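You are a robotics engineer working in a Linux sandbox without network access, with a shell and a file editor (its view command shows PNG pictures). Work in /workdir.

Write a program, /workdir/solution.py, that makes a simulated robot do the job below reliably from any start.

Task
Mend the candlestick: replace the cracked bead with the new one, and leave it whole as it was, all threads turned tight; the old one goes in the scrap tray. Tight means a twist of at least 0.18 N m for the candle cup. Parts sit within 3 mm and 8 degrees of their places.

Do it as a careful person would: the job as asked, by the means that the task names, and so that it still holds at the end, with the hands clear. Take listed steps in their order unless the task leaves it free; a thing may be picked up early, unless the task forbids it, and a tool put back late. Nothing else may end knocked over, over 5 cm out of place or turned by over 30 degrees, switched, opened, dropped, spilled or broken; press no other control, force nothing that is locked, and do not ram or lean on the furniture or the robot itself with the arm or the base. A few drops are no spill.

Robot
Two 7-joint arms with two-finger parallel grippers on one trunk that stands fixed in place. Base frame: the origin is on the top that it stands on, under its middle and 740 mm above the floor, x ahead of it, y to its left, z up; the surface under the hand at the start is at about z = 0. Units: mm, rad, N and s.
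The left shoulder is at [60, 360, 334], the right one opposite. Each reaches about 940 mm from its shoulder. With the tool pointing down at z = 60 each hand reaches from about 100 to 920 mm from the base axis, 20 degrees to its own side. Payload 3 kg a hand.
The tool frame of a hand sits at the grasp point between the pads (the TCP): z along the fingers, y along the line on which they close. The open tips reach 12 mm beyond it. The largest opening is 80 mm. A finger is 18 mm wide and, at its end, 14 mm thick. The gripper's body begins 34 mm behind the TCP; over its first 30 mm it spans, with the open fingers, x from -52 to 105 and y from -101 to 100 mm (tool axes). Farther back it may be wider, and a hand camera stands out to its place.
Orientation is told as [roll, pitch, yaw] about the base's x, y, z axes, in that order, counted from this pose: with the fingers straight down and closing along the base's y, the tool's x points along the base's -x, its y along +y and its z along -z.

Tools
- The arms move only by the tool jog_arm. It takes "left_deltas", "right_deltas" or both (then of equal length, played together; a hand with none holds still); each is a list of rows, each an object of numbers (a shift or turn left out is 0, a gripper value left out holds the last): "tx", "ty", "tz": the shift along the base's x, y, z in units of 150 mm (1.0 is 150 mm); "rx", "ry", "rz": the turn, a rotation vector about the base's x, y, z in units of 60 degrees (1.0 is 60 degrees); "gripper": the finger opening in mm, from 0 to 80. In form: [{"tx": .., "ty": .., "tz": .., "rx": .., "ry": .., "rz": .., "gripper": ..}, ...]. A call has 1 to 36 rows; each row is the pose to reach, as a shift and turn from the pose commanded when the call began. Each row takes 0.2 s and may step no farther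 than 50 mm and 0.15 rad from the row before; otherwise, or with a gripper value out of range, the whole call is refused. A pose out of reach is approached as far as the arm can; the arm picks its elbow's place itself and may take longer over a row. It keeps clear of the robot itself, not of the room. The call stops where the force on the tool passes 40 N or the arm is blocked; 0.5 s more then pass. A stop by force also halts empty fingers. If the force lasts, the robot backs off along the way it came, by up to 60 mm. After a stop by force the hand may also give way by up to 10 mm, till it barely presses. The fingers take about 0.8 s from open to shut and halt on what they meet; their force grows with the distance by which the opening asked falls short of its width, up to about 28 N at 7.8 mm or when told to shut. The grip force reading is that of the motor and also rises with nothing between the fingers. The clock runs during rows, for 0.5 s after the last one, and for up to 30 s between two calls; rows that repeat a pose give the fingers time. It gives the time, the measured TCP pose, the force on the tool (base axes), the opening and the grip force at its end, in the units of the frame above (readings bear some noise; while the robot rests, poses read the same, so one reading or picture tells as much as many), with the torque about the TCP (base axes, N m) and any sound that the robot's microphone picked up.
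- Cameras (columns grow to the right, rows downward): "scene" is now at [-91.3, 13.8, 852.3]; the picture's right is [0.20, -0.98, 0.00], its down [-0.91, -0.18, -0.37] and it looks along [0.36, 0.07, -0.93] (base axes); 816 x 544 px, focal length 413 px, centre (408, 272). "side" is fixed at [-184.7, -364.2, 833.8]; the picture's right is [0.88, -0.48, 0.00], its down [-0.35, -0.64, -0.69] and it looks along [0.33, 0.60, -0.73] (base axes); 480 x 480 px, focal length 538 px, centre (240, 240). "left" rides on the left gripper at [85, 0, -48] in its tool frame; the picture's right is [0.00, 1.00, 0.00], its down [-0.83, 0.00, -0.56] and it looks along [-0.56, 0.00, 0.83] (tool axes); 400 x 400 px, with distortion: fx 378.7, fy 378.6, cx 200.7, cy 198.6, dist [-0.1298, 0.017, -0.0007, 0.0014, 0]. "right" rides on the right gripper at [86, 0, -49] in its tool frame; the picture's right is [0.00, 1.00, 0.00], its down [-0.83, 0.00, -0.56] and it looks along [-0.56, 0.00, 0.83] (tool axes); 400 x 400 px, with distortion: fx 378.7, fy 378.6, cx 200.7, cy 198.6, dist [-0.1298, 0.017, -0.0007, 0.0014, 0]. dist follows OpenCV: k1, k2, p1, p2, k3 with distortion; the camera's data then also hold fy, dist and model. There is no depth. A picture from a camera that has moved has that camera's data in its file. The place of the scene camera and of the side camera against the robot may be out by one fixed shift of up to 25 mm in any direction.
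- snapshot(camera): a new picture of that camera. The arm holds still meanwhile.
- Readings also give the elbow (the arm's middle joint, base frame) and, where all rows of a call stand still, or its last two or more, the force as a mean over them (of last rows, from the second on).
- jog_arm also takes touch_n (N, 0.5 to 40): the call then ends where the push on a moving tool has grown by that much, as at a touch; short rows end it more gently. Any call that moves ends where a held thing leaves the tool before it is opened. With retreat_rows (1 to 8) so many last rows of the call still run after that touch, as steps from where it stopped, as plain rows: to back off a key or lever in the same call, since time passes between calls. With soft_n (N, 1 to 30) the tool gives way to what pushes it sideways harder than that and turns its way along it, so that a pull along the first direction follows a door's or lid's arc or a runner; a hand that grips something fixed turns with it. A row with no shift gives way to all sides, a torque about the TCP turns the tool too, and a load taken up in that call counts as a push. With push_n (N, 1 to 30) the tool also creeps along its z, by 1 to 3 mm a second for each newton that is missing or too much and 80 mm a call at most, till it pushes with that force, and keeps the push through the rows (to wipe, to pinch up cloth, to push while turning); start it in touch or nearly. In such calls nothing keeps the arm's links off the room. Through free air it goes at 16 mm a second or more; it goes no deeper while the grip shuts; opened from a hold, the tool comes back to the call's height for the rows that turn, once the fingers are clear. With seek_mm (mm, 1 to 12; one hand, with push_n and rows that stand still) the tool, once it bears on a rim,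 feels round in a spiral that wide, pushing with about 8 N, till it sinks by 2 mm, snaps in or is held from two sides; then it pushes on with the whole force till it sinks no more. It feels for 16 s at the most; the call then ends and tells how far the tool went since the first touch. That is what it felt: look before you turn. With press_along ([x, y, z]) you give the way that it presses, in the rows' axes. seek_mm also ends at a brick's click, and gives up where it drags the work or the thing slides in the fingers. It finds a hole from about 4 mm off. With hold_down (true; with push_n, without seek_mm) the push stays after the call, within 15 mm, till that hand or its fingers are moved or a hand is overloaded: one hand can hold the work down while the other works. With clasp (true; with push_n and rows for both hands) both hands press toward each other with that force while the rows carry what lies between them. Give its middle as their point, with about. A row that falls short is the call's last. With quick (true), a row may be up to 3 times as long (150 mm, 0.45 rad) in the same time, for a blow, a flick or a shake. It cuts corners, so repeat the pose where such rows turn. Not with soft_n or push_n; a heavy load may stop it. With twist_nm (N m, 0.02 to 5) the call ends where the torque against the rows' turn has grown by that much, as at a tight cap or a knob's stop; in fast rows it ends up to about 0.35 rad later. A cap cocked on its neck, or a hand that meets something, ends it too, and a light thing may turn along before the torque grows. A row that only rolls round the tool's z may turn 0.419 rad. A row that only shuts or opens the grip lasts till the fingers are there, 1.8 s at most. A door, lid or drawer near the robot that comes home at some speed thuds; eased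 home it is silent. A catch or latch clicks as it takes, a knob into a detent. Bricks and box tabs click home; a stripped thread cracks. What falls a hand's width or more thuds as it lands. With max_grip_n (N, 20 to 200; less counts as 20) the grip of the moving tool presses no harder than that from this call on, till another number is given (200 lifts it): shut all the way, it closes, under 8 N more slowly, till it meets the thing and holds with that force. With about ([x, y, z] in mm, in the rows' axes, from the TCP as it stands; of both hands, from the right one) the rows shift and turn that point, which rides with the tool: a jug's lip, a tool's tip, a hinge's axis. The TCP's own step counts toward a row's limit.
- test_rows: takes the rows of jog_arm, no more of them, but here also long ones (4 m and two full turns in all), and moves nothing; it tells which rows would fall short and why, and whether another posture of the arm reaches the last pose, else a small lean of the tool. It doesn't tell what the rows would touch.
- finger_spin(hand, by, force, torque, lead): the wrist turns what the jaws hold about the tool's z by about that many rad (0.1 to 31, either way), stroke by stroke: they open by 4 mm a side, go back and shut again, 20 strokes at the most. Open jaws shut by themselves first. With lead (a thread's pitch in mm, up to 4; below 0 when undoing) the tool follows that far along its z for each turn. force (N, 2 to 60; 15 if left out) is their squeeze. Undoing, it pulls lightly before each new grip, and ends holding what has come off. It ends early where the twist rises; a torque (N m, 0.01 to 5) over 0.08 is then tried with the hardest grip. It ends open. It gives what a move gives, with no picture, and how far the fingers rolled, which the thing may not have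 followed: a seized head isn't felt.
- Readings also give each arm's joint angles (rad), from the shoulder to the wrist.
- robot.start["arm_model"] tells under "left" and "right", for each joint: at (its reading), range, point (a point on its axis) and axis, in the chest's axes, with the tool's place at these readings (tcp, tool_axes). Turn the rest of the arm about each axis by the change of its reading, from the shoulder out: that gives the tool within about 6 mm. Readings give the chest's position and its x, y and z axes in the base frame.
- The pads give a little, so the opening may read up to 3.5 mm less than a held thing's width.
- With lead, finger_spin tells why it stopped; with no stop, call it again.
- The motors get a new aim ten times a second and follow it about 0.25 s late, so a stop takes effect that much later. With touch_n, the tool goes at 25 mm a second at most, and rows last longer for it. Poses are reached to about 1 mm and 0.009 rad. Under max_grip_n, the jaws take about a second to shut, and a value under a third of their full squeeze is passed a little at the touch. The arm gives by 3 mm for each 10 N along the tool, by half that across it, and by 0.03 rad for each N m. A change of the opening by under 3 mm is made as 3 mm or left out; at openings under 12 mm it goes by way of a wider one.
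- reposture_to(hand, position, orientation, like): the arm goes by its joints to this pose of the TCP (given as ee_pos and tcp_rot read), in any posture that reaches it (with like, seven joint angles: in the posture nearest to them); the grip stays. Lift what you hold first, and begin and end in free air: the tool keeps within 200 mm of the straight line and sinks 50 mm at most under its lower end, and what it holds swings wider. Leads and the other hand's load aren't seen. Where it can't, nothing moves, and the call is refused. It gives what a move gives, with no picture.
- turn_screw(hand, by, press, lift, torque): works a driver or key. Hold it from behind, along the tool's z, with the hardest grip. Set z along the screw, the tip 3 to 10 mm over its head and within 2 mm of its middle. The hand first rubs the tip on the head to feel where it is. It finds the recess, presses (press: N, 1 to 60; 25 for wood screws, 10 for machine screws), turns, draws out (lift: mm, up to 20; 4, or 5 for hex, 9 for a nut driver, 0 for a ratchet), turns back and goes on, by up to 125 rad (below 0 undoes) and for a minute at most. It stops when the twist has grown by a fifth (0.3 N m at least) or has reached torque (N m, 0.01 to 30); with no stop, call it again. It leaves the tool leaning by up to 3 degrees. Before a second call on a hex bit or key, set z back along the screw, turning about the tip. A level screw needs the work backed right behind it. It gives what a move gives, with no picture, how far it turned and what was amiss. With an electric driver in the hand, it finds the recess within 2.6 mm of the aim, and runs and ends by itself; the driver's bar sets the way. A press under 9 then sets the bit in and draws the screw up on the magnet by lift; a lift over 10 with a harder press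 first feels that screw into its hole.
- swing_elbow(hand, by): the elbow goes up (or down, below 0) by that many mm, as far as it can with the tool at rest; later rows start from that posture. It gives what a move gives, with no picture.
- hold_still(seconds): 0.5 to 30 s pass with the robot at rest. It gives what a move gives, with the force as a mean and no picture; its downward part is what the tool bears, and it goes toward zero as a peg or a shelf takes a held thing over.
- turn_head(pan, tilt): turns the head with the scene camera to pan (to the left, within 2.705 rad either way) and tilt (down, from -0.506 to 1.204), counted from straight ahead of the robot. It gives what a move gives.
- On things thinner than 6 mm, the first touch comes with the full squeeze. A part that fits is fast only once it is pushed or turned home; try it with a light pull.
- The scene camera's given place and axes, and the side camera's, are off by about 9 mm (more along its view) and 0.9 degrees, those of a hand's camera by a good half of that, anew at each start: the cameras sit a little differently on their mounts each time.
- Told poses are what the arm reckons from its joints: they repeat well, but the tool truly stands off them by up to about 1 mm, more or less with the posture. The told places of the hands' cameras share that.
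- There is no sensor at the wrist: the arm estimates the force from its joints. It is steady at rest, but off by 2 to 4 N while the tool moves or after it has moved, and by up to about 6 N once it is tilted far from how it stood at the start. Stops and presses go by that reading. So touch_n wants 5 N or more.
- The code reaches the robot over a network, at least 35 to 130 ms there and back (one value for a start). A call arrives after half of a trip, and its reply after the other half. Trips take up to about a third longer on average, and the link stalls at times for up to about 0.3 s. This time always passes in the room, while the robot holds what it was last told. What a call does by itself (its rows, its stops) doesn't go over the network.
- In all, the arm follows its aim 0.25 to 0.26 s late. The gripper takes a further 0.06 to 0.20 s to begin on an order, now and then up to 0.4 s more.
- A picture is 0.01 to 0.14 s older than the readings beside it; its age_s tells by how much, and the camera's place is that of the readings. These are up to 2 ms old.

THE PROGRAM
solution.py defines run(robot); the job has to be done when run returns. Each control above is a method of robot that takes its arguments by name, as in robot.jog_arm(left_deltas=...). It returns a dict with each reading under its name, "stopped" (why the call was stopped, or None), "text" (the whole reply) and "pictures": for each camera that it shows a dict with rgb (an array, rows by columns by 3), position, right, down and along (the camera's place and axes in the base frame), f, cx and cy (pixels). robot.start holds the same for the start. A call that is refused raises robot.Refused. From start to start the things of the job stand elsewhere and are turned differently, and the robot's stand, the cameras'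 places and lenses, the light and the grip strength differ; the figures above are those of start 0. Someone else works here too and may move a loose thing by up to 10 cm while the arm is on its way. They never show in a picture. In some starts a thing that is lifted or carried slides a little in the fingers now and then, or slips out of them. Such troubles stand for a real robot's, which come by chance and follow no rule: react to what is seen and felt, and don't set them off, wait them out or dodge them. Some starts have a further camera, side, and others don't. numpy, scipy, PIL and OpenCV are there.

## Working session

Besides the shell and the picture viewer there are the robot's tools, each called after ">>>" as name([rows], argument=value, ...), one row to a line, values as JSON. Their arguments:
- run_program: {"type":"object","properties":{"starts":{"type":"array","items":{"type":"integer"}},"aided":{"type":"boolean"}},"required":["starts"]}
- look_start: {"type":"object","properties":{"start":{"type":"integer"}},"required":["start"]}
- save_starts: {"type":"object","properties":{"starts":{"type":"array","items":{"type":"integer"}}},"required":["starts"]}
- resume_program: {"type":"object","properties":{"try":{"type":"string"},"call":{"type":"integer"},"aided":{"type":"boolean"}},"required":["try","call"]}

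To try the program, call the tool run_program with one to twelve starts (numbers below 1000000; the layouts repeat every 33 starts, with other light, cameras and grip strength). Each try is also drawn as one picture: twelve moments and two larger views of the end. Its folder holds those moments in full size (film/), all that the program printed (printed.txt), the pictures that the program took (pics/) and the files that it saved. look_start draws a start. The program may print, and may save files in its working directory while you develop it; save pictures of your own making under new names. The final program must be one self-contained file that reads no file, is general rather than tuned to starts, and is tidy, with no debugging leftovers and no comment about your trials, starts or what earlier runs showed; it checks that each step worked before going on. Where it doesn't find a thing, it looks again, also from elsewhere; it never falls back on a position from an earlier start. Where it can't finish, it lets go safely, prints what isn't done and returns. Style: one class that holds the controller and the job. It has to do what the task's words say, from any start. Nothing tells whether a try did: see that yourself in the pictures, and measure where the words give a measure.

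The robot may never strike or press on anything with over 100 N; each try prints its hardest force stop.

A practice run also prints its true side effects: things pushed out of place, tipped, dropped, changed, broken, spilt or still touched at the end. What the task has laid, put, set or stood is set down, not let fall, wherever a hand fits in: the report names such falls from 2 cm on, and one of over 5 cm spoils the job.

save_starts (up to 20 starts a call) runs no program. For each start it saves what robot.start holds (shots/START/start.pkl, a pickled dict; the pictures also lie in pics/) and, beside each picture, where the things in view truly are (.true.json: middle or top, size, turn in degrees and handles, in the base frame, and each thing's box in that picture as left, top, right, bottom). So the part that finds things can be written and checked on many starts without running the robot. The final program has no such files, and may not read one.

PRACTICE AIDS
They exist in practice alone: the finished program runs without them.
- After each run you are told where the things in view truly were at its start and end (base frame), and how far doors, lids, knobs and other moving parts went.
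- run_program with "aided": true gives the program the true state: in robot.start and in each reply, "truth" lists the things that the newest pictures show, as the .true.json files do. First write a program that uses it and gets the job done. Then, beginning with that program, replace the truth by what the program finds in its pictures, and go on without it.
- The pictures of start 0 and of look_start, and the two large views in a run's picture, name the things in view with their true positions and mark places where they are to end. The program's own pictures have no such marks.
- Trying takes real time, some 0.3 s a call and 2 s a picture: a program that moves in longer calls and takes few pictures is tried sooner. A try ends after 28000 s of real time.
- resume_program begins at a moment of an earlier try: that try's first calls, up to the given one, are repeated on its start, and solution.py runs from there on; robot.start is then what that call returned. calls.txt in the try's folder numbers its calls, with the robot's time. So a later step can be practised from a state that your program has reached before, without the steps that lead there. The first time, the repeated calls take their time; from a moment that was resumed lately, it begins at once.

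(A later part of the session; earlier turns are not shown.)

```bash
        self.hand = hand

    def lookouts(self):
        """Pictures in which to search, from more and more places."""
        yield self.view()
        self.stand_by()
        yield self.view("scene")
        for x, y in ((90, 0), (250, -180), (250, 180), (60, 190), (60, -190), (330, 0), (300, 400), (300, -400)):
            try:
                yield self.watch(np.array([x, y, 0.0]), 380, 0.7)[0]
            except LookupError:
                continue

    def search(self, name):
        """Find a thing that isn't where it was thought to be."""
        if name in PARTS and self.on_rod(name):
            self.stack.append(name)
        elif not any(self.notice(view, name) for view in self.lookouts()):
            self.blanks = []
            raise RuntimeError(f"can't find {NAMES[name]}")
        self.lost.remove(name)

    def miss(self, name, place):
        """Give a thing up for lost, as it isn't at place."""
        self.loose.pop(name, None)
        self.lost.insert(0, name)
        self.blanks.append((name, place))
        raise RuntimeError(f"{NAMES[name]} isn't where it was")

    def on_rod(self, name):
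        """Whether a part has dropped onto the rod."""
        if self.stick is None or PARTS[name]["seat"] != PARTS[FOUND[len(self.stack)]]["seat"]:
            return False
        view = self.watch(self.stick + 110 * UP, 220, 0.0)[0]
        return self.fit_stick([view], self.stack + [name], (14, 7, 4, 2.5))[1][len(self.stack) + 1] > 0.55

    def fit_stick(self, views, stack, reaches, lift=1e-3, mount=False):
        """Fit the candlestick, its parts with their play on the rod, and if asked the camera's mount."""
        def build(values):
            if mount:
                self.mount[self.hand] = values[-6:]
            bodies = self.stack_bodies(self.stick + values[:3], stack)
            for k, name in enumerate(stack):
                play = [*values[4 + 2 * k:6 + 2 * k], values[3] * (name == "cup")]
                bodies[k + 1] = name, bodies[k + 1][1] + play, np.eye(3)
            return bodies

        spread = [10, 10, lift, 3] + [0.4, 0.4] * len(stack) + [5, 5, 5, 0.01, 0.01, 0.01] * mount
        values, support = self.fit(views, build, np.array(spread), reaches, self.bodies("stick"))
        return build(values), support

    def sight_stick(self, view):
        """Measure the candlestick; gives the middle of its top part."""
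        for again in (False, True):
            if again and not self.notice(view, "stick", self.stick, 130):
                break
            bodies, support = self.fit_stick([view], self.stack, (14, 7, 4, 2.5))
            if support[len(self.stack)] > 0.45 and np.sort(support)[-2] > 0.45:
                self.stick = bodies[0][1] * [1, 1, 0]
                return bodies[len(self.stack)][1]
        return self.miss("stick", self.stick)

    def calibrate(self):
        """Learn how the hand's camera sits from several views of the candlestick, and right the survey."""
        surveyed, views, yaws = self.stick, [], []
        for height, distance, lean in ((120, 235, 0.0), (135, 200, 0.0), (150, 180, 0.6), (160, 150, 0.0)):
            alike = sum(np.maximum(np.cos(YAWS - yaw) + 0.4, 0) for yaw in yaws) if lean == 0 else 0
            view, yaw = self.watch(self.stick + height * UP, distance, lean, 3 * alike)
            if not views and not self.notice(view, "stick", self.stick, 130):
                self.miss("stick", self.stick)
            views.append(view)
            yaws += [yaw] * (lean == 0)
        bodies, support = self.fit_stick(views, self.stack, (24, 14, 8, 4, 2.5), mount=True)
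        self.check(np.median(support) > 0.6, "the views of the candlestick don't agree")
        self.stick = bodies[0][1] * [1, 1, 0]
        shift = self.stick - surveyed
        if not self.calibrated and np.linalg.norm(shift) < 55:
            self.mount["scene"][:3] = shift @ self.overview["axes"]
            self.notice(self.overview, "leaflet", np.array([450.0, 50, 0]), 300)
            for name in {"tray", "new"} - set(self.lost):
                self.notice(self.overview, name)
        self.calibrated.add(self.hand)

    def resting(self, name, place, axis):
        """The middle of a part that lies at place with its axis so, on the table or in the tray."""
        level = max(radius * math.hypot(*axis[:2]) - height * axis[2] for piece in SHAPES[name] for radius, height in piece)
        return np.array([*place[:2], level + TRAY[3] * self.in_tray(place)])

    def in_tray(self, place, margin=0):
        if self.tray is None:
            return False
        local = (place[:2] - self.tray[:2]) @ self.spin(2, self.tray[2])[:2, :2]
        return bool((abs(local) < np.array(TRAY[:2]) - margin).all())

    def sight_loose(self, view, name):
        """Measure where a loose part lies and how; gives its middle and its axis."""
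        if not self.notice(view, name, self.loose[name][0], 130):
            self.miss(name, self.loose[name][0])
        place, others = self.loose[name][0], self.bodies(name)

        def attempt(start, tilt):
            def build(values):
                axis = self.frame(start) @ Rotation.from_rotvec([*values[2:], 0]).apply(UP)
                return [(name, self.resting(name, place + [*values[:2], 0], axis), self.frame(axis))]

            values, support = self.fit([view], build, np.array([8, 8, tilt, tilt]), (20, 10, 5, 2.5), others)
            _, centre, axes = build(values)[0]
            return support[0], centre, axes[:, 2]

        best = attempt(UP, 1e-4)
        if best[0] < 0.82:
            starts = [self.spin(2, yaw) @ self.spin(1, tilt) @ UP for yaw in YAWS[::2] for tilt in (0.5, 0.95, 1.5)]
            tilted = max((attempt(start, 0.3) for start in starts), key=lambda found: found[0])
            best = tilted if tilted[0] > best[0] + 0.08 and tilted[2][2] < 0.98 else best
        if best[0] < 0.45:
            self.miss(name, place)
        self.loose[name] = best[1:]
        return best[1:]

    def sight_held(self, view):
        """Measure how the held part sits between the fingers; tells whether it could be made out."""
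        (name, centre, axis), (place, turn) = self.held, self.pose()

        def posed(values):
            return centre + values[:3], Rotation.from_rotvec([values[3], values[4], 0]).apply(axis)

        def build(values):
            middle, along = posed(values)
            return [(name, place + turn @ middle, self.frame(turn @ along))]

        values, support = self.fit([view], build, np.array([3, 1, 3, 0.01, 0.1]), (24, 12, 6, 3))
        if support[0] > 0.45:
            self.held = name, *posed(values)
        return support[0] > 0.45
E
cat > src/e_job.py <<'E'

    # ------------------------------------------------------------------ handling the parts

    @staticmethod
    def paths(places, turns, rise=0):
        """For each pose, the tool's path in along its own axis and then straight up by rise."""
        back = turns[:, :, 2] * BACK_OFF
        ups = [places + height * UP for height in np.linspace(0, rise, 4)[1:] if rise]
        return np.stack([places - back, places - back / 2, places, *ups], 1)

    @staticmethod
    def finger_drop(turns):
        """How far the fingers' lowest corner lies under the TCP."""
        return 9 * abs(turns[..., 2, 0]) + 20 * abs(turns[..., 2, 1]) - 12 * turns[..., 2, 2]

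    def grasp(self, name, centre, turns):
        """Where the TCP goes to take a part, high enough for the fingers to clear the table."""
        places = centre - turns @ PARTS[name]["hold"]
        floor = centre[2] - self.resting(name, centre, self.loose.get(name, (None, UP))[1])[2] + TRAY[3] * self.in_tray(centre)
        places[..., 2] = np.maximum(places[..., 2], floor + self.finger_drop(turns) + 2.5)
        return places

    def holding(self):
        return -5 < self.reading("opening") - PARTS[self.held[0]]["width"] < 1.5

    def seize(self, name, centre, axis, turn):
        """Go in from the look-out pose and shut the fingers on a part."""
        place = self.grasp(name, centre, turn)
        self.grip(PARTS[name]["width"] + 20)
        self.settle(place - BACK_OFF * turn[:, 2], turn, 2)
        if not self.slide(place, turn, 6, touch_n=10) and self.settle(place, turn):
            self.grip(0)
            here, axes = self.pose()
            self.held = name, (centre - here) @ axes * [1, 0, 1], axis @ axes
            if self.holding():
                return
        self.let_go(name)
        raise RuntimeError(f"the fingers missed {NAMES[name]}")

    def let_go(self, name):
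        """Open the fingers and draw them back along their own line."""
        self.grip(PARTS[name]["width"] + 14)
        self.held = None
        place, turn = self.pose()
        self.slide(place - BACK_OFF * turn[:, 2], step=15)

    def take_bead(self, name):
        """Lift the top bead off the rod."""
        part = PARTS[name]
        planned, turns = self.stick + part["seat"] * UP, self.aim(YAWS, part["lean"])
        rise = ROD_TOP + 12 + part["height"] / 2 - part["seat"]
        paths = self.paths(self.grasp(name, planned, turns), turns, rise)
        turn = turns[self.enter(self.ways(paths, turns[:, None], name, part["width"] + 20))]
        centre = self.sight_stick(self.view())
        if np.linalg.norm(centre - planned) > 6:
            return
        self.seize(name, centre, UP, turn)
        self.stack.pop()
        self.check(not self.slide(self.pose()[0] + rise * UP, turn, 7), f"{NAMES[name]} didn't come off cleanly")

    def pick(self, name):
        """Take up a loose part, as nearly as can be in the way that the rod needs."""
        part, (planned, axis) = PARTS[name], self.loose[name]
        heading = math.atan2(axis[1], axis[0])
        turns = self.aim(YAWS[:, None] + heading, np.array([-0.4, -0.2, 0, 0.35, 0.7, 0.85, 1.0])).reshape(-1, 3, 3)
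        along = axis @ turns
        agreement = along @ (UP @ self.aim(0, part["lean"]))
        askew = np.arccos((agreement if name == "cup" else abs(agreement)).clip(-1, 1))
        turns, askew = turns[abs(along[:, 1]) < 0.15], askew[abs(along[:, 1]) < 0.15]
        paths = self.paths(self.grasp(name, planned, turns), turns)
        turn = turns[self.enter(self.ways(paths, turns[:, None], name, part["width"] + 20, 12 * askew))]
        centre, seen = self.sight_loose(self.view(), name)
        if np.linalg.norm(centre - planned) > 6 or abs(seen @ axis) < 0.97:
            return
        if name != "cup" and seen @ turn @ (UP @ self.aim(0, part["lean"])) < 0:
            seen = -seen
        self.seize(name, centre, seen, turn)
        del self.loose[name]
        self.check(not self.slide(self.pose()[0] - BACK_OFF * turn[:, 2], step=12), f"{NAMES[name]} didn't come up cleanly")

    def uprights(self, yaws, tilts=(0.0,)):
        """Tool axes that hold the part upright or tilted so, and the tilt of each."""
        axis = self.held[2]
        level = self.aim(0, math.atan2(axis[0], -axis[2]))
        level = self.frame(level @ axis).T @ level
        turns = self.spin(2, np.asarray(yaws)[:, None]) @ self.spin(1, np.array(tilts)) @ level
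        return turns.reshape(-1, 3, 3), np.tile(tilts, len(yaws))

    def landing(self, spot, turn):
        """Where the TCP stands when the held part rests at spot."""
        name, centre, axis = self.held
        place = self.resting(name, spot, turn @ axis) - turn @ centre
        place[2] = max(place[2], TRAY[3] * self.in_tray(spot) + self.finger_drop(turn) + 0.5)
        return place

    def carry(self, spots, costs):
        """Bring the held part over the best of some spots; gives that spot and the tool's axes."""
        for tilts in ((0.0,), (-0.25, 0.25, -0.5, 0.5), (-0.75, 0.75, -1.0, 1.0, -1.4, 1.4)):
            turns, tilts = self.uprights(YAWS[::2] if len(spots) > 3 else YAWS, tilts)
            places = np.array([self.landing(spot, turn) for spot in spots for turn in turns])
            extra, turns = np.add.outer(costs, 8 * abs(tilts)).ravel(), np.tile(turns, (len(spots), 1, 1))
            ways = self.ways(self.paths(places, turns), turns[:, None], None, PARTS[self.held[0]]["width"] + 14, extra)
            if ways:
                break
        row = self.enter(ways)
        return spots[row * len(spots) // len(turns)], turns[row]

    def set_down(self, spot, turn):
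        """Lower the held part till it rests at spot, let go of it and see how it lies."""
        name = self.held[0]
        place = self.landing(spot, turn)
        if not self.slide(place - 9 * turn[:, 2] + 2 * UP, turn, 12, touch_n=14):
            self.slide(np.array([*place[:2], place[2] + 3]), turn, 5, touch_n=10)
            self.slide(place - 0.7 * UP, turn, 1.5, touch_n=6)
        self.check(self.holding(), f"{NAMES[name]} has left the fingers")
        if self.pose()[0][2] > place[2] + 12:
            self.slide(place - BACK_OFF * turn[:, 2], turn)
            raise RuntimeError(f"something is in the way of {NAMES[name]}")
        self.let_go(name)
        self.loose[name] = self.resting(name, spot, UP), UP
        self.sight_loose(self.view(), name)

    def bare(self, view, spots, radius):
        """Whether a picture shows nothing but the table's top around each spot."""
        patch = np.concatenate([self.ring(radius * share, 0) for share in (0.3, 0.65, 1)])
        return (self.sample(self.likeness(view, "table"), self.project(view, spots[:, None] + patch)) > 0.15).mean(1) > 0.93

    def park(self):
        """Stand the held part on a free spot of the table."""
        spots = self.grid(MIDDLE + [40, 0, 0], 330, 30)[:, 0]
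        spots = spots[self.bare(self.overview, spots, 50)]
        room = self.gaps(np.c_[spots + 20 * UP, np.zeros(len(spots))], self.obstacles())
        for centre in [blank for thing, blank in self.blanks if thing == "spot"]:
            room = np.minimum(room, np.linalg.norm(spots - centre, axis=1))
        if "new" in self.loose:
            room = np.minimum(room, np.linalg.norm(spots - self.loose["new"][0], axis=1) - 50)
        free = (room > 45) & np.array([not self.in_tray(spot) for spot in spots])
        costs = np.linalg.norm(spots - self.stick, axis=1) / 70 + 150 / room.clip(1, 90)
        best = [i for i in np.argsort(costs) if free[i]][:30:3]
        self.check(best, "no spot of the table is free")
        spot, turn = self.carry(spots[best], costs[best])
        view = self.view()
        if not self.bare(view, spot[None], 26)[0]:
            self.blanks.append(("spot", spot))
            for name in ["tray", *self.loose]:
                self.notice(view, name, spot, 100)
            return
        self.sight_held(view)
        self.set_down(spot, turn)

    def scrap(self):
        """Lay the cracked bead in the tray."""
        planned = np.array([*self.tray[:2], 0])
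        shifts = np.array([[0.0, 0, 0], [22, 0, 0], [-22, 0, 0]]) @ self.spin(2, self.tray[2]).T
        spot, turn = self.carry(planned + shifts, np.array([0, 1.5, 1.5]))
        view = self.view()
        if not self.notice(view, "tray", planned, 130):
            self.miss("tray", planned)
        if np.linalg.norm(self.tray[:2] - planned[:2]) > 5:
            return
        self.sight_held(view)
        self.set_down(spot + [*self.tray[:2], 0] - planned, turn)

    def fit_for_rod(self):
        """Whether the held part sits so between the fingers that it can go on the rod."""
        name, _, axis = self.held
        return axis @ (UP @ self.aim(0, PARTS[name]["lean"])) > math.cos(0.06 if name == "cup" else 0.2)

    def over_rod(self, turn, gap):
        """Where the TCP stands when the held part's lower opening is gap over the rod's tip."""
        name, centre, axis = self.held
        return self.stick + (ROD_TOP + gap) * UP - turn @ (centre - axis * PARTS[name]["height"] / 2)

    def thread(self):
        """Bring the held part over the rod and lower it to its seat."""
        name, part, planned = self.held[0], PARTS[self.held[0]], self.stick
        depth = ROD_TOP + part["height"] / 2 - part["seat"] - THREAD * (name == "cup")
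        turns = self.uprights(YAWS)[0]
        hover = self.over_rod(turns, 10)
        aside = hover - 32 * turns[:, :, 0] * [1, 1, 0] / np.linalg.norm(turns[:, :2, 0], axis=1)[:, None]
        paths = np.concatenate([aside[:, None], self.paths(self.over_rod(turns, -depth), turns, depth + 10)[:, ::-1]], 1)
        self.enter(self.ways(paths, turns[:, None], self.stack[-1], part["width"] + 14))
        view = self.view()
        made_out = self.sight_held(view)
        self.sight_stick(view)
        if not (made_out and self.fit_for_rod()) or self.misses % 4 == 3:
            self.misses += 1
            return self.park()
        if np.linalg.norm(self.stick - planned) > 6:
            return None
        turn = self.pose()[1]
        turn = self.frame(turn @ self.held[2]).T @ turn
        nudge = 0.9 * self.spin(2, 2.4 * self.misses)[:, 0] * (self.misses > 0)
        tip = self.over_rod(turn, 0) + nudge
        self.check(not self.slide(tip + 10 * UP, turn) and self.settle(tip + 3 * UP, turn, 0.25), "can't get over the rod")
        self.slide(tip - min(depth + 1.5, 9) * UP, turn, 1.5, touch_n=6)
        if tip[2] - self.pose()[0][2] < 3:
            self.misses += 1
            self.slide(tip + 10 * UP, turn, 6)
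            raise RuntimeError(f"{NAMES[name]} didn't find the rod")
        for _ in range(3):
            if self.pose()[0][2] > tip[2] - depth + 1.5:
                self.slide(tip - depth * UP, turn, 5, touch_n=10)
        self.check(self.holding(), f"{NAMES[name]} has left the fingers")
        self.misses = 0
        self.stack.append(name)
        self.let_go(name)
        self.sight_stick(self.view())
        return None

    # ------------------------------------------------------------------ the cup's thread

    def strokes(self, sense):
        """The ways to turn the cup by the widest stroke that the arm can make, and that stroke."""
        place = self.stick + (PARTS["cup"]["seat"] + PARTS["cup"]["hold"][2]) * UP
        for span in (np.pi, 2.1, 1.2):
            angles = np.r_[0, 0, np.linspace(0, span + 0.15, math.ceil(span / 0.4) + 1)]
            heights = np.r_[BACK_OFF, BACK_OFF / 2, angles[2:] * 0]
            paths = np.tile(place + heights[:, None] * UP, (len(YAWS), 1, 1))
            ways = self.ways(paths, self.aim(YAWS[:, None] + sense * angles, 0.0), "cup", 50, 3 * (np.pi - span))
            if ways:
                break
        return ways, span

    def seize_cup(self, sense):
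        """Take hold of the cup on the rod, ready for a stroke; gives the stroke and the pose."""
        for _ in range(3):
            planned, (ways, span) = self.stick, self.strokes(sense)
            turn = self.aim(YAWS[self.enter(ways)], 0.0)
            centre = self.sight_stick(self.view())
            if np.linalg.norm(self.stick - planned) < 6:
                self.seize("cup", centre, UP, turn)
                self.held = None
                return span, self.grasp("cup", centre, turn), turn
        raise RuntimeError("the candlestick keeps moving")

    def regrip(self, place, turn, sense):
        """Open, roll back to the start of the stroke and shut on the cup again."""
        self.grip(PARTS["cup"]["width"] + 16)
        swept = sense * Rotation.from_matrix(self.pose()[1] @ turn.T).as_rotvec()[2]
        self.roll(-sense * ((swept + 1) % (2 * np.pi) - 1), 0.4)
        self.check(self.settle(place, turn), "can't get back to the cup")
        self.grip(0)
        self.check(-5 < self.reading("opening") - PARTS["cup"]["width"] < 1.5, "the fingers missed the cup")

    def unscrew(self):
        """Turn the cup off, pressing the foot to the table so that it stays, and lift it."""
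        span, place, turn = self.seize_cup(1)
        try:
            for turns in (THREAD + 0.5, 1, 1, 1):
                for stroke in range(math.ceil(turns * 2 * np.pi / span - 0.01)):
                    if stroke or turns == 1:
                        self.regrip(place, turn, 1)
                    self.check(not self.roll(span, 0.3, 3, push_n=11), "the cup won't turn")
                    place = place + (span / (2 * np.pi) * UP if turns > 1 else 0)
                if self.comes_off():
                    return
            raise RuntimeError("the cup doesn't come off")
        finally:
            if not self.held:
                self.let_go("cup")

    def comes_off(self):
        """Lift the cup a little and see whether the candlestick stays behind; if so, lift it clear."""
        start, turn = self.pose()
        for _ in range(2):
            self.slide(start + 12 * UP, turn, 3)
        self.held = "cup", np.array(PARTS["cup"]["hold"], float), UP @ turn
        view, standing = self.view(), self.stick
        support = []
        for self.stick in (standing + 10 * UP, standing):
            support.append(self.fit_stick([view], self.stack[:-1], (7, 4, 2.5))[1][:-1].sum())
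        if support[0] > support[1]:
            self.held = None
            self.slide(start, turn, 2, touch_n=10)
            return False
        self.stack.pop()
        self.slide(start + 30 * UP, turn, 8)
        return True

    def torque(self):
        self.now = self.robot.hold_still(seconds=0.6)
        return self.reading("moment")[2]

    def tighten(self):
        """Screw the cup down till the fingers slip on it, and check the twist and the seat."""
        span, place, turn = self.seize_cup(-1)
        try:
            for stroke in range(math.ceil((THREAD + 3) * 2 * np.pi / span)):
                if stroke:
                    self.regrip(place, turn, -1)
                if self.roll(-span, 0.25, 3, push_n=11, twist_nm=0.15):
                    self.regrip(place, turn, -1)
                    self.roll(-0.45, 0.08, 3, push_n=11)
                    loaded = self.torque()
                    self.grip(PARTS["cup"]["width"] + 16)
                    twist = loaded - self.torque()
                    if twist > 0.22:
                        break
            else:
                raise RuntimeError("the cup doesn't come tight")
        finally:
            self.let_go("cup")
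        height = self.sight_stick(self.view())[2]
        self.check(abs(height - PARTS["cup"]["seat"]) < 2.2, "the cup isn't down on its seat")
        print(f"The cup is tight with {twist:.2f} N m.")
        self.tight = True

    # ------------------------------------------------------------------ the job

    def next_step(self):
        """Do what the state of the work calls for."""
        if self.held and not self.holding():
            self.lost.insert(0, self.held[0])
            self.held = None
        if "cracked" in self.loose:
            self.scrapped = self.in_tray(self.loose["cracked"][0], 15)
        due = MENDED[len(self.stack)] if self.scrapped and len(self.stack) < len(MENDED) else None
        if self.overview is None:
            self.survey()
        elif "stick" in self.lost:
            self.search("stick")
        elif self.hand not in self.calibrated:
            self.calibrate()
        elif self.lost:
            self.search(self.lost[0])
        elif self.held and self.held[0] == "cracked":
            self.scrap()
        elif self.held and self.held[0] == due and self.fit_for_rod():
            self.thread()
        elif self.held:
            self.park()
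        elif "cracked" in self.stack and self.stack[-1] == "cup":
            self.unscrew()
        elif "cracked" in self.stack:
            self.take_bead(self.stack[-1])
        elif not self.scrapped:
            self.pick("cracked")
        elif due:
            self.pick(due)
        else:
            self.tighten()

    def run(self):
        troubles = 0
        for _ in range(90):
            if self.tight or troubles > 14:
                break
            try:
                self.next_step()
            except (RuntimeError, LookupError, self.robot.Refused) as trouble:
                print(f"Trouble: {trouble}.")
                troubles += 1
        self.stand_by()


def run(robot):
    Mender(robot).run()
E
python3 - <<'E'
p='/workdir/src/a1_head.py'; s=open(p).read()
s=s.replace('FOUND = (','''NAMES = {"stick": "the candlestick", "tray": "the scrap tray", "cup": "the candle cup",
         **{name: f"the {name} bead" for name in ("cracked", "new", "flat", "small")}}
FOUND = (''')
open(p,'w').write(s)
E
cat > dev/log.py <<'E'


import pickle, time, traceback
TRUE = {"new": "bead", "cracked": "cracked bead", "flat": "flat bead", "small": "small bead", "cup": "candle cup", "large": "large bead", "stick": "candlestick foot", "tray": "scrap tray"}
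class Spy:
    def __init__(s, robot):
        s.r = robot; s.start = robot.start; s.Refused = robot.Refused; s.truth = {}; s.n = 0; s.pics = 0; s.recs = []; s.m = None; s.clock = 0; s.note(robot.start)
    def note(s, rep):
        s.clock = rep.get("clock", s.clock)
        for t in rep.get("truth", ()): s.truth[t["name"]] = t
        s.fresh = {t["name"] for t in rep.get("truth", ())}
    def __getattr__(s, name):
        def call(**k):
            s.n += 1
            try: rep = getattr(s.r, name)(**k)
            except s.Refused as e:
                print(f"      [{s.n}] {name} REFUSED {e}"); raise
            s.note(rep); h = s.m.hand
            if name == "snapshot":
                s.pics += 1; m = s.m
                p = dict(rep["pictures"][k["camera"]])
                s.recs.append(dict(n=s.n, cam=k["camera"], pic=p, now={a: b for a, b in m.now.items() if a not in ("pictures", "arm_model")}, truth=dict(s.truth), hand=h, held=m.held, stack=list(m.stack), stick=m.stick, loose=dict(m.loose), tray=m.tray, mount={a: b.copy() for a, b in m.mount.items()}, cast=dict(m.cast)))
                print(f"      [{s.n}] picture {s.pics} {k['camera']}")
            elif rep.get("stopped") or "sound" in rep.get("text", "") or "push_n" in k or "touch_n" in k or name == "hold_still":
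                extra = {a: b for a, b in k.items() if not a.endswith("deltas") and a not in ("like", "position", "orientation")}
                snd = [l for l in rep.get("text", "").split("\n") if "sound" in l]
                print(f"      [{s.n}] {name} {extra} p{rep[h + '_ee_pos']} yaw {rep[h + '_tcp_rot'][2]:.2f} F{rep[h + '_contact_force']} M{rep[h + '_moment']} op {rep[h + '_opening']} {str(rep.get('stopped'))[:110]} {snd or ''}" + (" foot " + s.show("stick") + " cup " + s.show("cup") if "push_n" in k else ""))
            return rep
        return call
    def show(s, name):
        t = s.truth.get(TRUE[name])
        return "?" if not t else f"{[int(v) for v in t.get('centre') or t.get('top')]} y{t['yaw']:.0f} t{t.get('tilt')}" + ("" if TRUE[name] in s.fresh else " (old)")
def brief(v):
    if isinstance(v, (tuple, list)): return "(" + ", ".join(brief(x) for x in v) + ")"
    if isinstance(v, np.ndarray): return str(np.round(v, 2).tolist()) if v.size < 12 else "array"
    if isinstance(v, dict): return "view"
    return f"{v:.2f}" if isinstance(v, float) else str(v)
def wrap(name, top):
    f = getattr(Mender, name)
    def g(m, *a, **k):
        s = m.robot
        if top: print(f"[{s.n}] t={s.clock:.0f} cpu={time.process_time():.0f} {name} {brief(a)} {m.hand}")
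        r = f(m, *a, **k)
        if name == "fit": print(f"      fit {np.round(r[0], 2).tolist()} support {np.round(r[1], 2).tolist()}") if len(r[0]) != 4 or a[2][2] < .1 else None
        elif name == "locate": print(f"      locate {a[1]} {brief(r)} true {s.show(a[1]) if a[1] in TRUE else ''}")
        elif name == "sight_stick": print(f"   stick {brief(m.stick)} top {brief(r)} true {s.show('stick')} {s.show(m.stack[-1])}")
        elif name == "sight_loose": print(f"   loose {a[1]} {brief(r)} true {s.show(a[1])}")
        elif name == "sight_held":
            p, R = m.pose(); print(f"   held {r} {brief(m.held)} world {brief(p + R @ m.held[1])} tilt {math.degrees(math.acos(min(1, (R @ m.held[2])[2]))):.1f} true {s.show(m.held[0])}")
        elif name == "seize": print(f"   seized {brief(m.held)} op {m.reading('opening')} grip {m.reading('grip_force')} true {s.show(a[0])} foot {s.show('stick')}")
        elif name == "enter": print(f"   entered row {r} q {brief(m.joints())} p {brief(m.pose()[0])} t={s.clock:.0f}")
        elif name == "calibrate": print("   mount", np.round(m.mount[m.hand], 4).tolist(), "stick", brief(m.stick), "true", s.show("stick"), "tray", brief(m.tray), s.show("tray"), "new", brief(m.loose.get("new")), s.show("new"))
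        elif name == "handicap": print("   handicap", a[0], brief(r))
        elif name == "route" and (r is None or len(r) > 1): print("      route", r and len(r))
        return r
    setattr(Mender, name, g)
for _n in ("survey", "search", "calibrate", "scrap", "thread", "park", "unscrew", "take_bead", "pick", "tighten", "comes_off", "stand_by"): wrap(_n, True)
for _n in ("fit", "locate", "sight_stick", "sight_loose", "sight_held", "seize", "enter", "handicap", "route"): wrap(_n, False)
def run(robot):
    spy = Spy(robot); m = spy.m = Mender(spy)
    try:
        if "prepare" in globals(): prepare(m)
        m.run()
    except Exception: traceback.print_exc(file=__import__("sys").stdout)
    finally:
        print("END t", spy.clock, "calls", spy.n, "pics", spy.pics, {k: spy.show(k) for k in TRUE}); pickle.dump(spy.recs, open("data.pkl", "wb"))
E
cat src/*.py dev/log.py > solution.py; python3 -m pyflakes solution.py 2>&1 | head; python3 -c "import solution"; wc -l solution.py
```

```text
python3.13: No module named pyflakes
1260 solution.py
```

>>> run_program(starts=[0,5,22], aided=true)

```text
start 0: the program ran to its end; ended at 834 s after 671 calls; force stops 1, the hardest at 40 N; side effects: none; picture: runs/016_start0/film.png
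truly, at the start (base frame, mm): candlestick foot middle [265.0, 124.0, 81.0], turned -122.0 degrees; large bead middle [265.0, 124.0, 51.0], turned -122.0 degrees; bead middle [84.0, 128.0, 18.0], turned 9.0 degrees; flat bead middle [265.0, 124.0, 117.0], turned -122.0 degrees; small bead middle [265.0, 124.0, 140.0], turned -122.0 degrees; candle cup middle [265.0, 124.0, 173.0], turned -122.0 degrees; cracked bead middle [265.0, 124.0, 90.0], turned -122.0 degrees; scrap tray top [172.0, -121.0, 4.0], turned 148.0 degrees; candlestick leaflet middle [471.0, 207.0, 133.0], turned -96.0 degrees
truly, at the end (base frame, mm): candlestick foot middle [291.0, 142.0, 81.0], turned 16.0 degrees; large bead middle [291.0, 142.0, 51.0], turned 15.0 degrees; bead middle [291.0, 142.0, 90.0], turned -64.0 degrees; flat bead middle [291.0, 142.0, 117.0], turned 163.0 degrees; small bead middle [291.0, 142.0, 140.0], turned 115.0 degrees; candle cup middle [291.0, 142.0, 173.0], turned 91.0 degrees; cracked bead middle [172.0, -122.0, 22.0], turned 105.0 degrees; scrap tray top [172.0, -121.0, 4.0], turned 148.0 degrees; candlestick leaflet middle [471.0, 207.0, 133.0], turned -96.0 degrees
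88, 139, 173] y139 t0
      [630] jog_arm {'touch_n': 10} p[287.2, 140.4, 179.4] yaw -2.62 F[-0.3, 0.7, -2.0] M[0.01, 0.05, 0.37] op 50.2 None 
   seized (cup, [0.27, -0.0, 5.41], [0.0, 0.01, -1.0]) op 29.7 grip 27.5 true [287, 140, 173] y139 t0 foot [288, 139, 81] y63 t0
      [636] jog_arm {'push_n': 11, 'twist_nm': 0.15} p[286.9, 142.6, 178.3] yaw -3.13 F[-0.3, 1.1, -0.9] M[-0.13, 0.13, 0.25] op 29.5 stopped in row 7 (right hand): the torque grew by the amount asked; the commanded pose is now the measured one  foot [288, 142, 81] y42 t0 cup [288, 142, 173] y118 t0
      [644] jog_arm {'push_n': 11} p[287.8, 141.9, 178.1] yaw -3.05 F[-0.2, 0.4, 11.1] M[-0.11, 0.03, 0.4] op 29.5 None  foot [289, 142, 81] y32 t0 cup [289, 142, 173] y108 t0
      [645] hold_still {'seconds': 0.6} p[287.8, 141.9, 178.1] yaw -3.05 F[-0.3, 0.5, 11.0] M[-0.11, 0.02, 0.33] op 29.5 None 
      [647] hold_still {'seconds': 0.6} p[287.7, 141.9, 178.1] yaw -3.05 F[-0.6, 0.9, -0.7] M[-0.04, 0.06, 0.15] op 45.6 None 
      [655] jog_arm {'push_n': 11, 'twist_nm': 0.15} p[287.8, 140.8, 179.5] yaw -2.67 F[2.4, 1.2, -0.5] M[0.1, 0.08, 0.11] op 29.5 stopped in row 5 (right hand): the torque grew by the amount asked; the commanded pose is now the measured one  foot [290, 142, 81] y32 t0 cup [290, 142, 173] y108 t0
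      [663] jog_arm {'push_n': 11} p[287.6, 142.0, 179.0] yaw -3.06 F[1.5, -1.0, 10.4] M[0.04, 0.07, 0.51] op 29.7 None  foot [291, 142, 81] y16 t0 cup [291, 142, 173] y91 t0
      [664] hold_still {'seconds': 0.6} p[287.6, 142.0, 179.0] yaw -3.06 F[1.4, -0.8, 10.3] M[0.05, 0.09, 0.39] op 29.7 None 
      [666] hold_still {'seconds': 0.6} p[287.5, 142.0, 179.0] yaw -3.06 F[0.9, 0.2, -1.2] M[0.03, 0.16, 0.15] op 45.8 None 
      [669] picture 42 right
      fit [3.68, 2.63, 0.0, 0.79, 0.17, -0.03, -0.21, 0.0, -0.02, 0.25, -0.31, 0.04, 0.44, -0.06] support [0.72, 0.76, 1.0, 0.97, 0.93, 0.97]
   stick [290.22, 142.77, 0.0] top [290.66, 142.72, 173.79] true [291, 142, 81] y16 t0 [291, 142, 173] y91 t0
The cup is tight with 0.24 N m.
[669] t=829 cpu=32 stand_by () right
      route 2
   entered row 0 q [-0.32, -0.58, -0.04, 2.5, -0.02, 1.22, -0.34] p [410.1, -490.3, 380.4] t=834
END t 833.7 calls 671 pics 42 {'new': '[291, 142, 90] y-64 t0', 'cracked': '[172, -122, 22] y105 t0', 'flat': '[291, 142, 117] y163 t0', 'small': '[291, 142, 140] y115 t0', 'cup': '[291, 142, 173] y91 t0', 'large': '[291, 142, 51] y15 t0', 'stick': '[291, 142, 81] y16 t0', 'tray': '[172, -121, 4] y148 tNone'}

start 5: the program ran to its end; ended at 658 s after 517 calls; force stops 0; side effects: none; picture: runs/016_start5/film.png
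truly, at the start (base frame, mm): candlestick foot middle [277.0, -24.0, 81.0], turned -83.0 degrees; large bead middle [277.0, -24.0, 51.0], turned -83.0 degrees; bead middle [185.0, 107.0, 18.0], turned -81.0 degrees; flat bead middle [277.0, -24.0, 117.0], turned -83.0 degrees; small bead middle [277.0, -24.0, 140.0], turned -83.0 degrees; candle cup middle [277.0, -24.0, 173.0], turned -83.0 degrees; cracked bead middle [277.0, -24.0, 90.0], turned -83.0 degrees; scrap tray top [102.0, -164.0, 4.0], turned 177.0 degrees; candlestick leaflet middle [497.0, 57.0, 133.0], turned -88.0 degrees
truly, at the end (base frame, mm): candlestick foot middle [279.0, -29.0, 81.0], turned 158.0 degrees; large bead middle [279.0, -29.0, 51.0], turned 157.0 degrees; bead middle [279.0, -29.0, 90.0], turned 83.0 degrees; flat bead middle [279.0, -28.0, 117.0], turned -126.0 degrees; small bead middle [279.0, -29.0, 140.0], turned -176.0 degrees; candle cup middle [279.0, -29.0, 173.0], turned -133.0 degrees; cracked bead middle [102.0, -167.0, 22.0], turned 70.0 degrees; scrap tray top [102.0, -164.0, 4.0], turned 177.0 degrees
cup [279, -29, 173] y-98 t0
      [478] hold_still {'seconds': 0.6} p[279.0, -28.6, 178.6] yaw -0.96 F[0.5, -0.1, 11.6] M[0.16, 0.12, 0.05] op 29.4 None 
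      [480] hold_still {'seconds': 0.6} p[279.0, -28.6, 178.5] yaw -0.96 F[1.1, -0.5, 1.1] M[0.15, 0.13, -0.06] op 46.5 None 
      [488] jog_arm {'push_n': 11, 'twist_nm': 0.15} p[278.8, -28.9, 179.6] yaw -0.56 F[-1.8, 0.9, 0.5] M[-0.24, 0.01, -0.3] op 29.4 stopped in row 5 (left hand): the torque grew by the amount asked; the commanded pose is now the measured one  foot [279, -29, 81] y-170 t0 cup [280, -29, 173] y-99 t0
      [496] jog_arm {'push_n': 11} p[278.9, -29.7, 179.4] yaw -0.96 F[2.4, -1.3, 8.9] M[-0.09, 0.12, 0.14] op 29.4 None  foot [279, -29, 81] y173 t0 cup [279, -29, 173] y-116 t0
      [497] hold_still {'seconds': 0.6} p[279.0, -29.8, 179.3] yaw -0.96 F[2.0, -0.6, 8.9] M[-0.31, 0.03, 0.05] op 29.4 None 
      [499] hold_still {'seconds': 0.6} p[278.9, -29.7, 179.3] yaw -0.96 F[0.3, 0.0, 0.1] M[-0.09, -0.02, -0.04] op 45.6 None 
      [505] jog_arm {'push_n': 11, 'twist_nm': 0.15} p[278.0, -27.8, 179.8] yaw -0.52 F[-2.1, 1.8, 1.1] M[0.1, -0.2, -0.06] op 29.8 stopped in row 4 (left hand): the torque grew by the amount asked; the commanded pose is now the measured one  foot [280, -28, 81] y173 t0 cup [280, -29, 173] y-116 t0
      [510] jog_arm {'push_n': 11} p[278.5, -28.3, 178.7] yaw -0.96 F[-1.9, 0.7, 13.3] M[0.24, 0.07, 0.39] op 29.4 None  foot [279, -29, 81] y158 t0 cup [279, -29, 173] y-133 t0
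      [511] hold_still {'seconds': 0.6} p[278.5, -28.3, 178.7] yaw -0.97 F[-1.5, 0.1, 12.6] M[0.23, 0.1, 0.21] op 29.4 None 
      [513] hold_still {'seconds': 0.6} p[278.5, -28.3, 178.7] yaw -0.97 F[0.3, -1.3, 0.7] M[0.1, 0.06, -0.02] op 46.5 None 
      [516] picture 36 left
      fit [0.14, -1.37, -0.0, 0.7, -0.11, 0.27, -0.02, 0.15, 0.22, 0.45, 0.24, -0.13, -0.16, 0.57] support [0.97, 0.93, 1.0, 0.94, 1.0, 0.93]
   stick [278.5, -29.63, -0.0] top [278.34, -29.05, 173.7] true [279, -29, 81] y158 t0 [279, -29, 173] y-133 t0
The cup is tight with 0.23 N m.
[516] t=655 cpu=27 stand_by () left
   entered row 1 q [-0.14, -0.59, -0.18, 2.51, -0.1, 1.22, 0.14] p [409.6, 490.3, 380.1] t=658
END t 657.6 calls 517 pics 36 {'new': '[279, -29, 90] y83 t0', 'cracked': '[102, -167, 22] y70 t0', 'flat': '[279, -28, 117] y-126 t0', 'small': '[279, -29, 140] y-176 t0', 'cup': '[279, -29, 173] y-133 t0', 'large': '[279, -29, 51] y157 t0', 'stick': '[279, -29, 81] y158 t0', 'tray': '[102, -164, 4] y177 tNone'}

start 22: the program ran to its end; ended at 271 s after 210 calls; force stops 0; side effects: cs cream is still touched; picture: runs/016_start22/film.png
truly, at the start (base frame, mm): candlestick foot middle [204.0, 142.0, 81.0], turned -123.0 degrees; large bead middle [204.0, 142.0, 51.0], turned -123.0 degrees; bead middle [231.0, -48.0, 18.0], turned 5.0 degrees; flat bead middle [204.0, 142.0, 117.0], turned -123.0 degrees; small bead middle [204.0, 142.0, 140.0], turned -123.0 degrees; candle cup middle [204.0, 142.0, 173.0], turned -123.0 degrees; cracked bead middle [204.0, 142.0, 90.0], turned -123.0 degrees; scrap tray top [225.0, -161.0, 4.0], turned -111.0 degrees; candlestick leaflet middle [482.0, 95.0, 133.0], turned -80.0 degrees
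truly, at the end (base frame, mm): candlestick foot middle [204.0, 144.0, 81.0], turned -119.0 degrees; large bead middle [204.0, 144.0, 51.0], turned -119.0 degrees; bead middle [231.0, -48.0, 18.0], turned 5.0 degrees; flat bead middle [413.0, -493.0, 372.0], turned -132.0 degrees; small bead middle [151.0, 62.0, 13.0], turned -163.0 degrees; candle cup middle [301.0, 60.0, 20.0], turned -153.0 degrees; cracked bead middle [204.0, 144.0, 90.0], turned -119.0 degrees; scrap tray top [225.0, -161.0, 4.0], turned -111.0 degrees
9]
   held True (flat, [-5.09, 0.18, 5.78], [0.71, -0.01, -0.7]) world [216.79, 291.01, 51.81] tilt 0.3 true [217, 291, 51] y-59 t5
      [190] jog_arm {'touch_n': 14} p[194.8, 278.6, 35.0] yaw 0.52 F[3.3, 0.2, 1.5] M[0.16, 0.17, -0.06] op 42.8 None 
      [191] jog_arm {'touch_n': 10} p[194.8, 278.4, 34.7] yaw 0.52 F[3.0, 0.1, 1.2] M[0.14, 0.17, -0.06] op 42.8 None 
      [192] jog_arm {'touch_n': 6} p[194.1, 278.3, 33.6] yaw 0.52 F[3.2, -0.1, 1.4] M[0.19, 0.15, -0.05] op 42.8 None 
Trouble: something is in the way of the flat bead.
[193] t=251 cpu=18 park () right
   entered row 97 q [1.14, 1.3, 0.11, 0.71, 0.36, 1.78, 0.65] p [217.2, 292.1, 59.3] t=252
      [195] picture 28 right
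      fit [-0.49, 0.5, 0.43, -0.0, 0.03] support [0.95]
   held True (flat, [-5.58, 0.67, 6.22], [0.69, -0.01, -0.72]) world [216.47, 292.35, 50.96] tilt 1.7 true [217, 292, 51] y-59 t5
      [196] jog_arm {'touch_n': 14} p[194.7, 277.8, 35.7] yaw 0.52 F[4.0, -0.3, 0.1] M[0.08, 0.35, -0.05] op 42.8 None 
      [197] jog_arm {'touch_n': 10} p[194.9, 277.7, 35.4] yaw 0.52 F[3.6, -0.4, 0.1] M[0.1, 0.32, -0.05] op 42.8 None 
      [198] jog_arm {'touch_n': 6} p[194.9, 277.7, 35.4] yaw 0.52 F[4.0, -0.4, 0.1] M[0.08, 0.34, -0.08] op 42.8 None 
Trouble: something is in the way of the flat bead.
[199] t=257 cpu=18 park () right
   entered row 97 q [1.14, 1.22, 0.11, 0.84, 0.36, 1.71, 0.63] p [216.0, 290.2, 60.7] t=258
      [201] picture 29 right
      fit [-0.13, -0.11, 0.25, -0.0, 0.0] support [0.93]
   held True (flat, [-5.71, 0.57, 6.47], [0.69, -0.01, -0.73]) world [215.44, 290.44, 52.07] tilt 0.5 true [216, 290, 52] y-59 t4
      [202] jog_arm {'touch_n': 14} p[195.6, 279.1, 38.4] yaw 0.51 F[4.2, -0.5, 0.7] M[0.18, 0.42, -0.12] op 42.8 None 
      [203] jog_arm {'touch_n': 10} p[195.8, 279.0, 38.0] yaw 0.51 F[4.1, -0.5, 0.9] M[0.19, 0.4, -0.11] op 42.8 None 
      [204] jog_arm {'touch_n': 6} p[195.8, 279.0, 38.1] yaw 0.51 F[4.0, -0.5, 0.8] M[0.17, 0.4, -0.12] op 42.8 None 
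Trouble: something is in the way of the flat bead.
[205] t=263 cpu=19 stand_by () right
      route 2
   entered row 2 q [-0.13, -0.59, -0.19, 2.5, -0.11, 1.22, 0.55] p [409.3, -489.8, 380.4] t=271
END t 271.3 calls 210 pics 29 {'new': '[231, -48, 18] y5 t0', 'cracked': '[204, 144, 90] y-119 t0', 'flat': '[413, -493, 372] y-132 t41', 'small': '[151, 62, 13] y-163 t0', 'cup': '[301, 60, 20] y-153 t0', 'large': '[204, 144, 51] y-119 t0', 'stick': '[204, 144, 81] y-119 t0', 'tray': '[225, -161, 4] y-111 tNone'}
```

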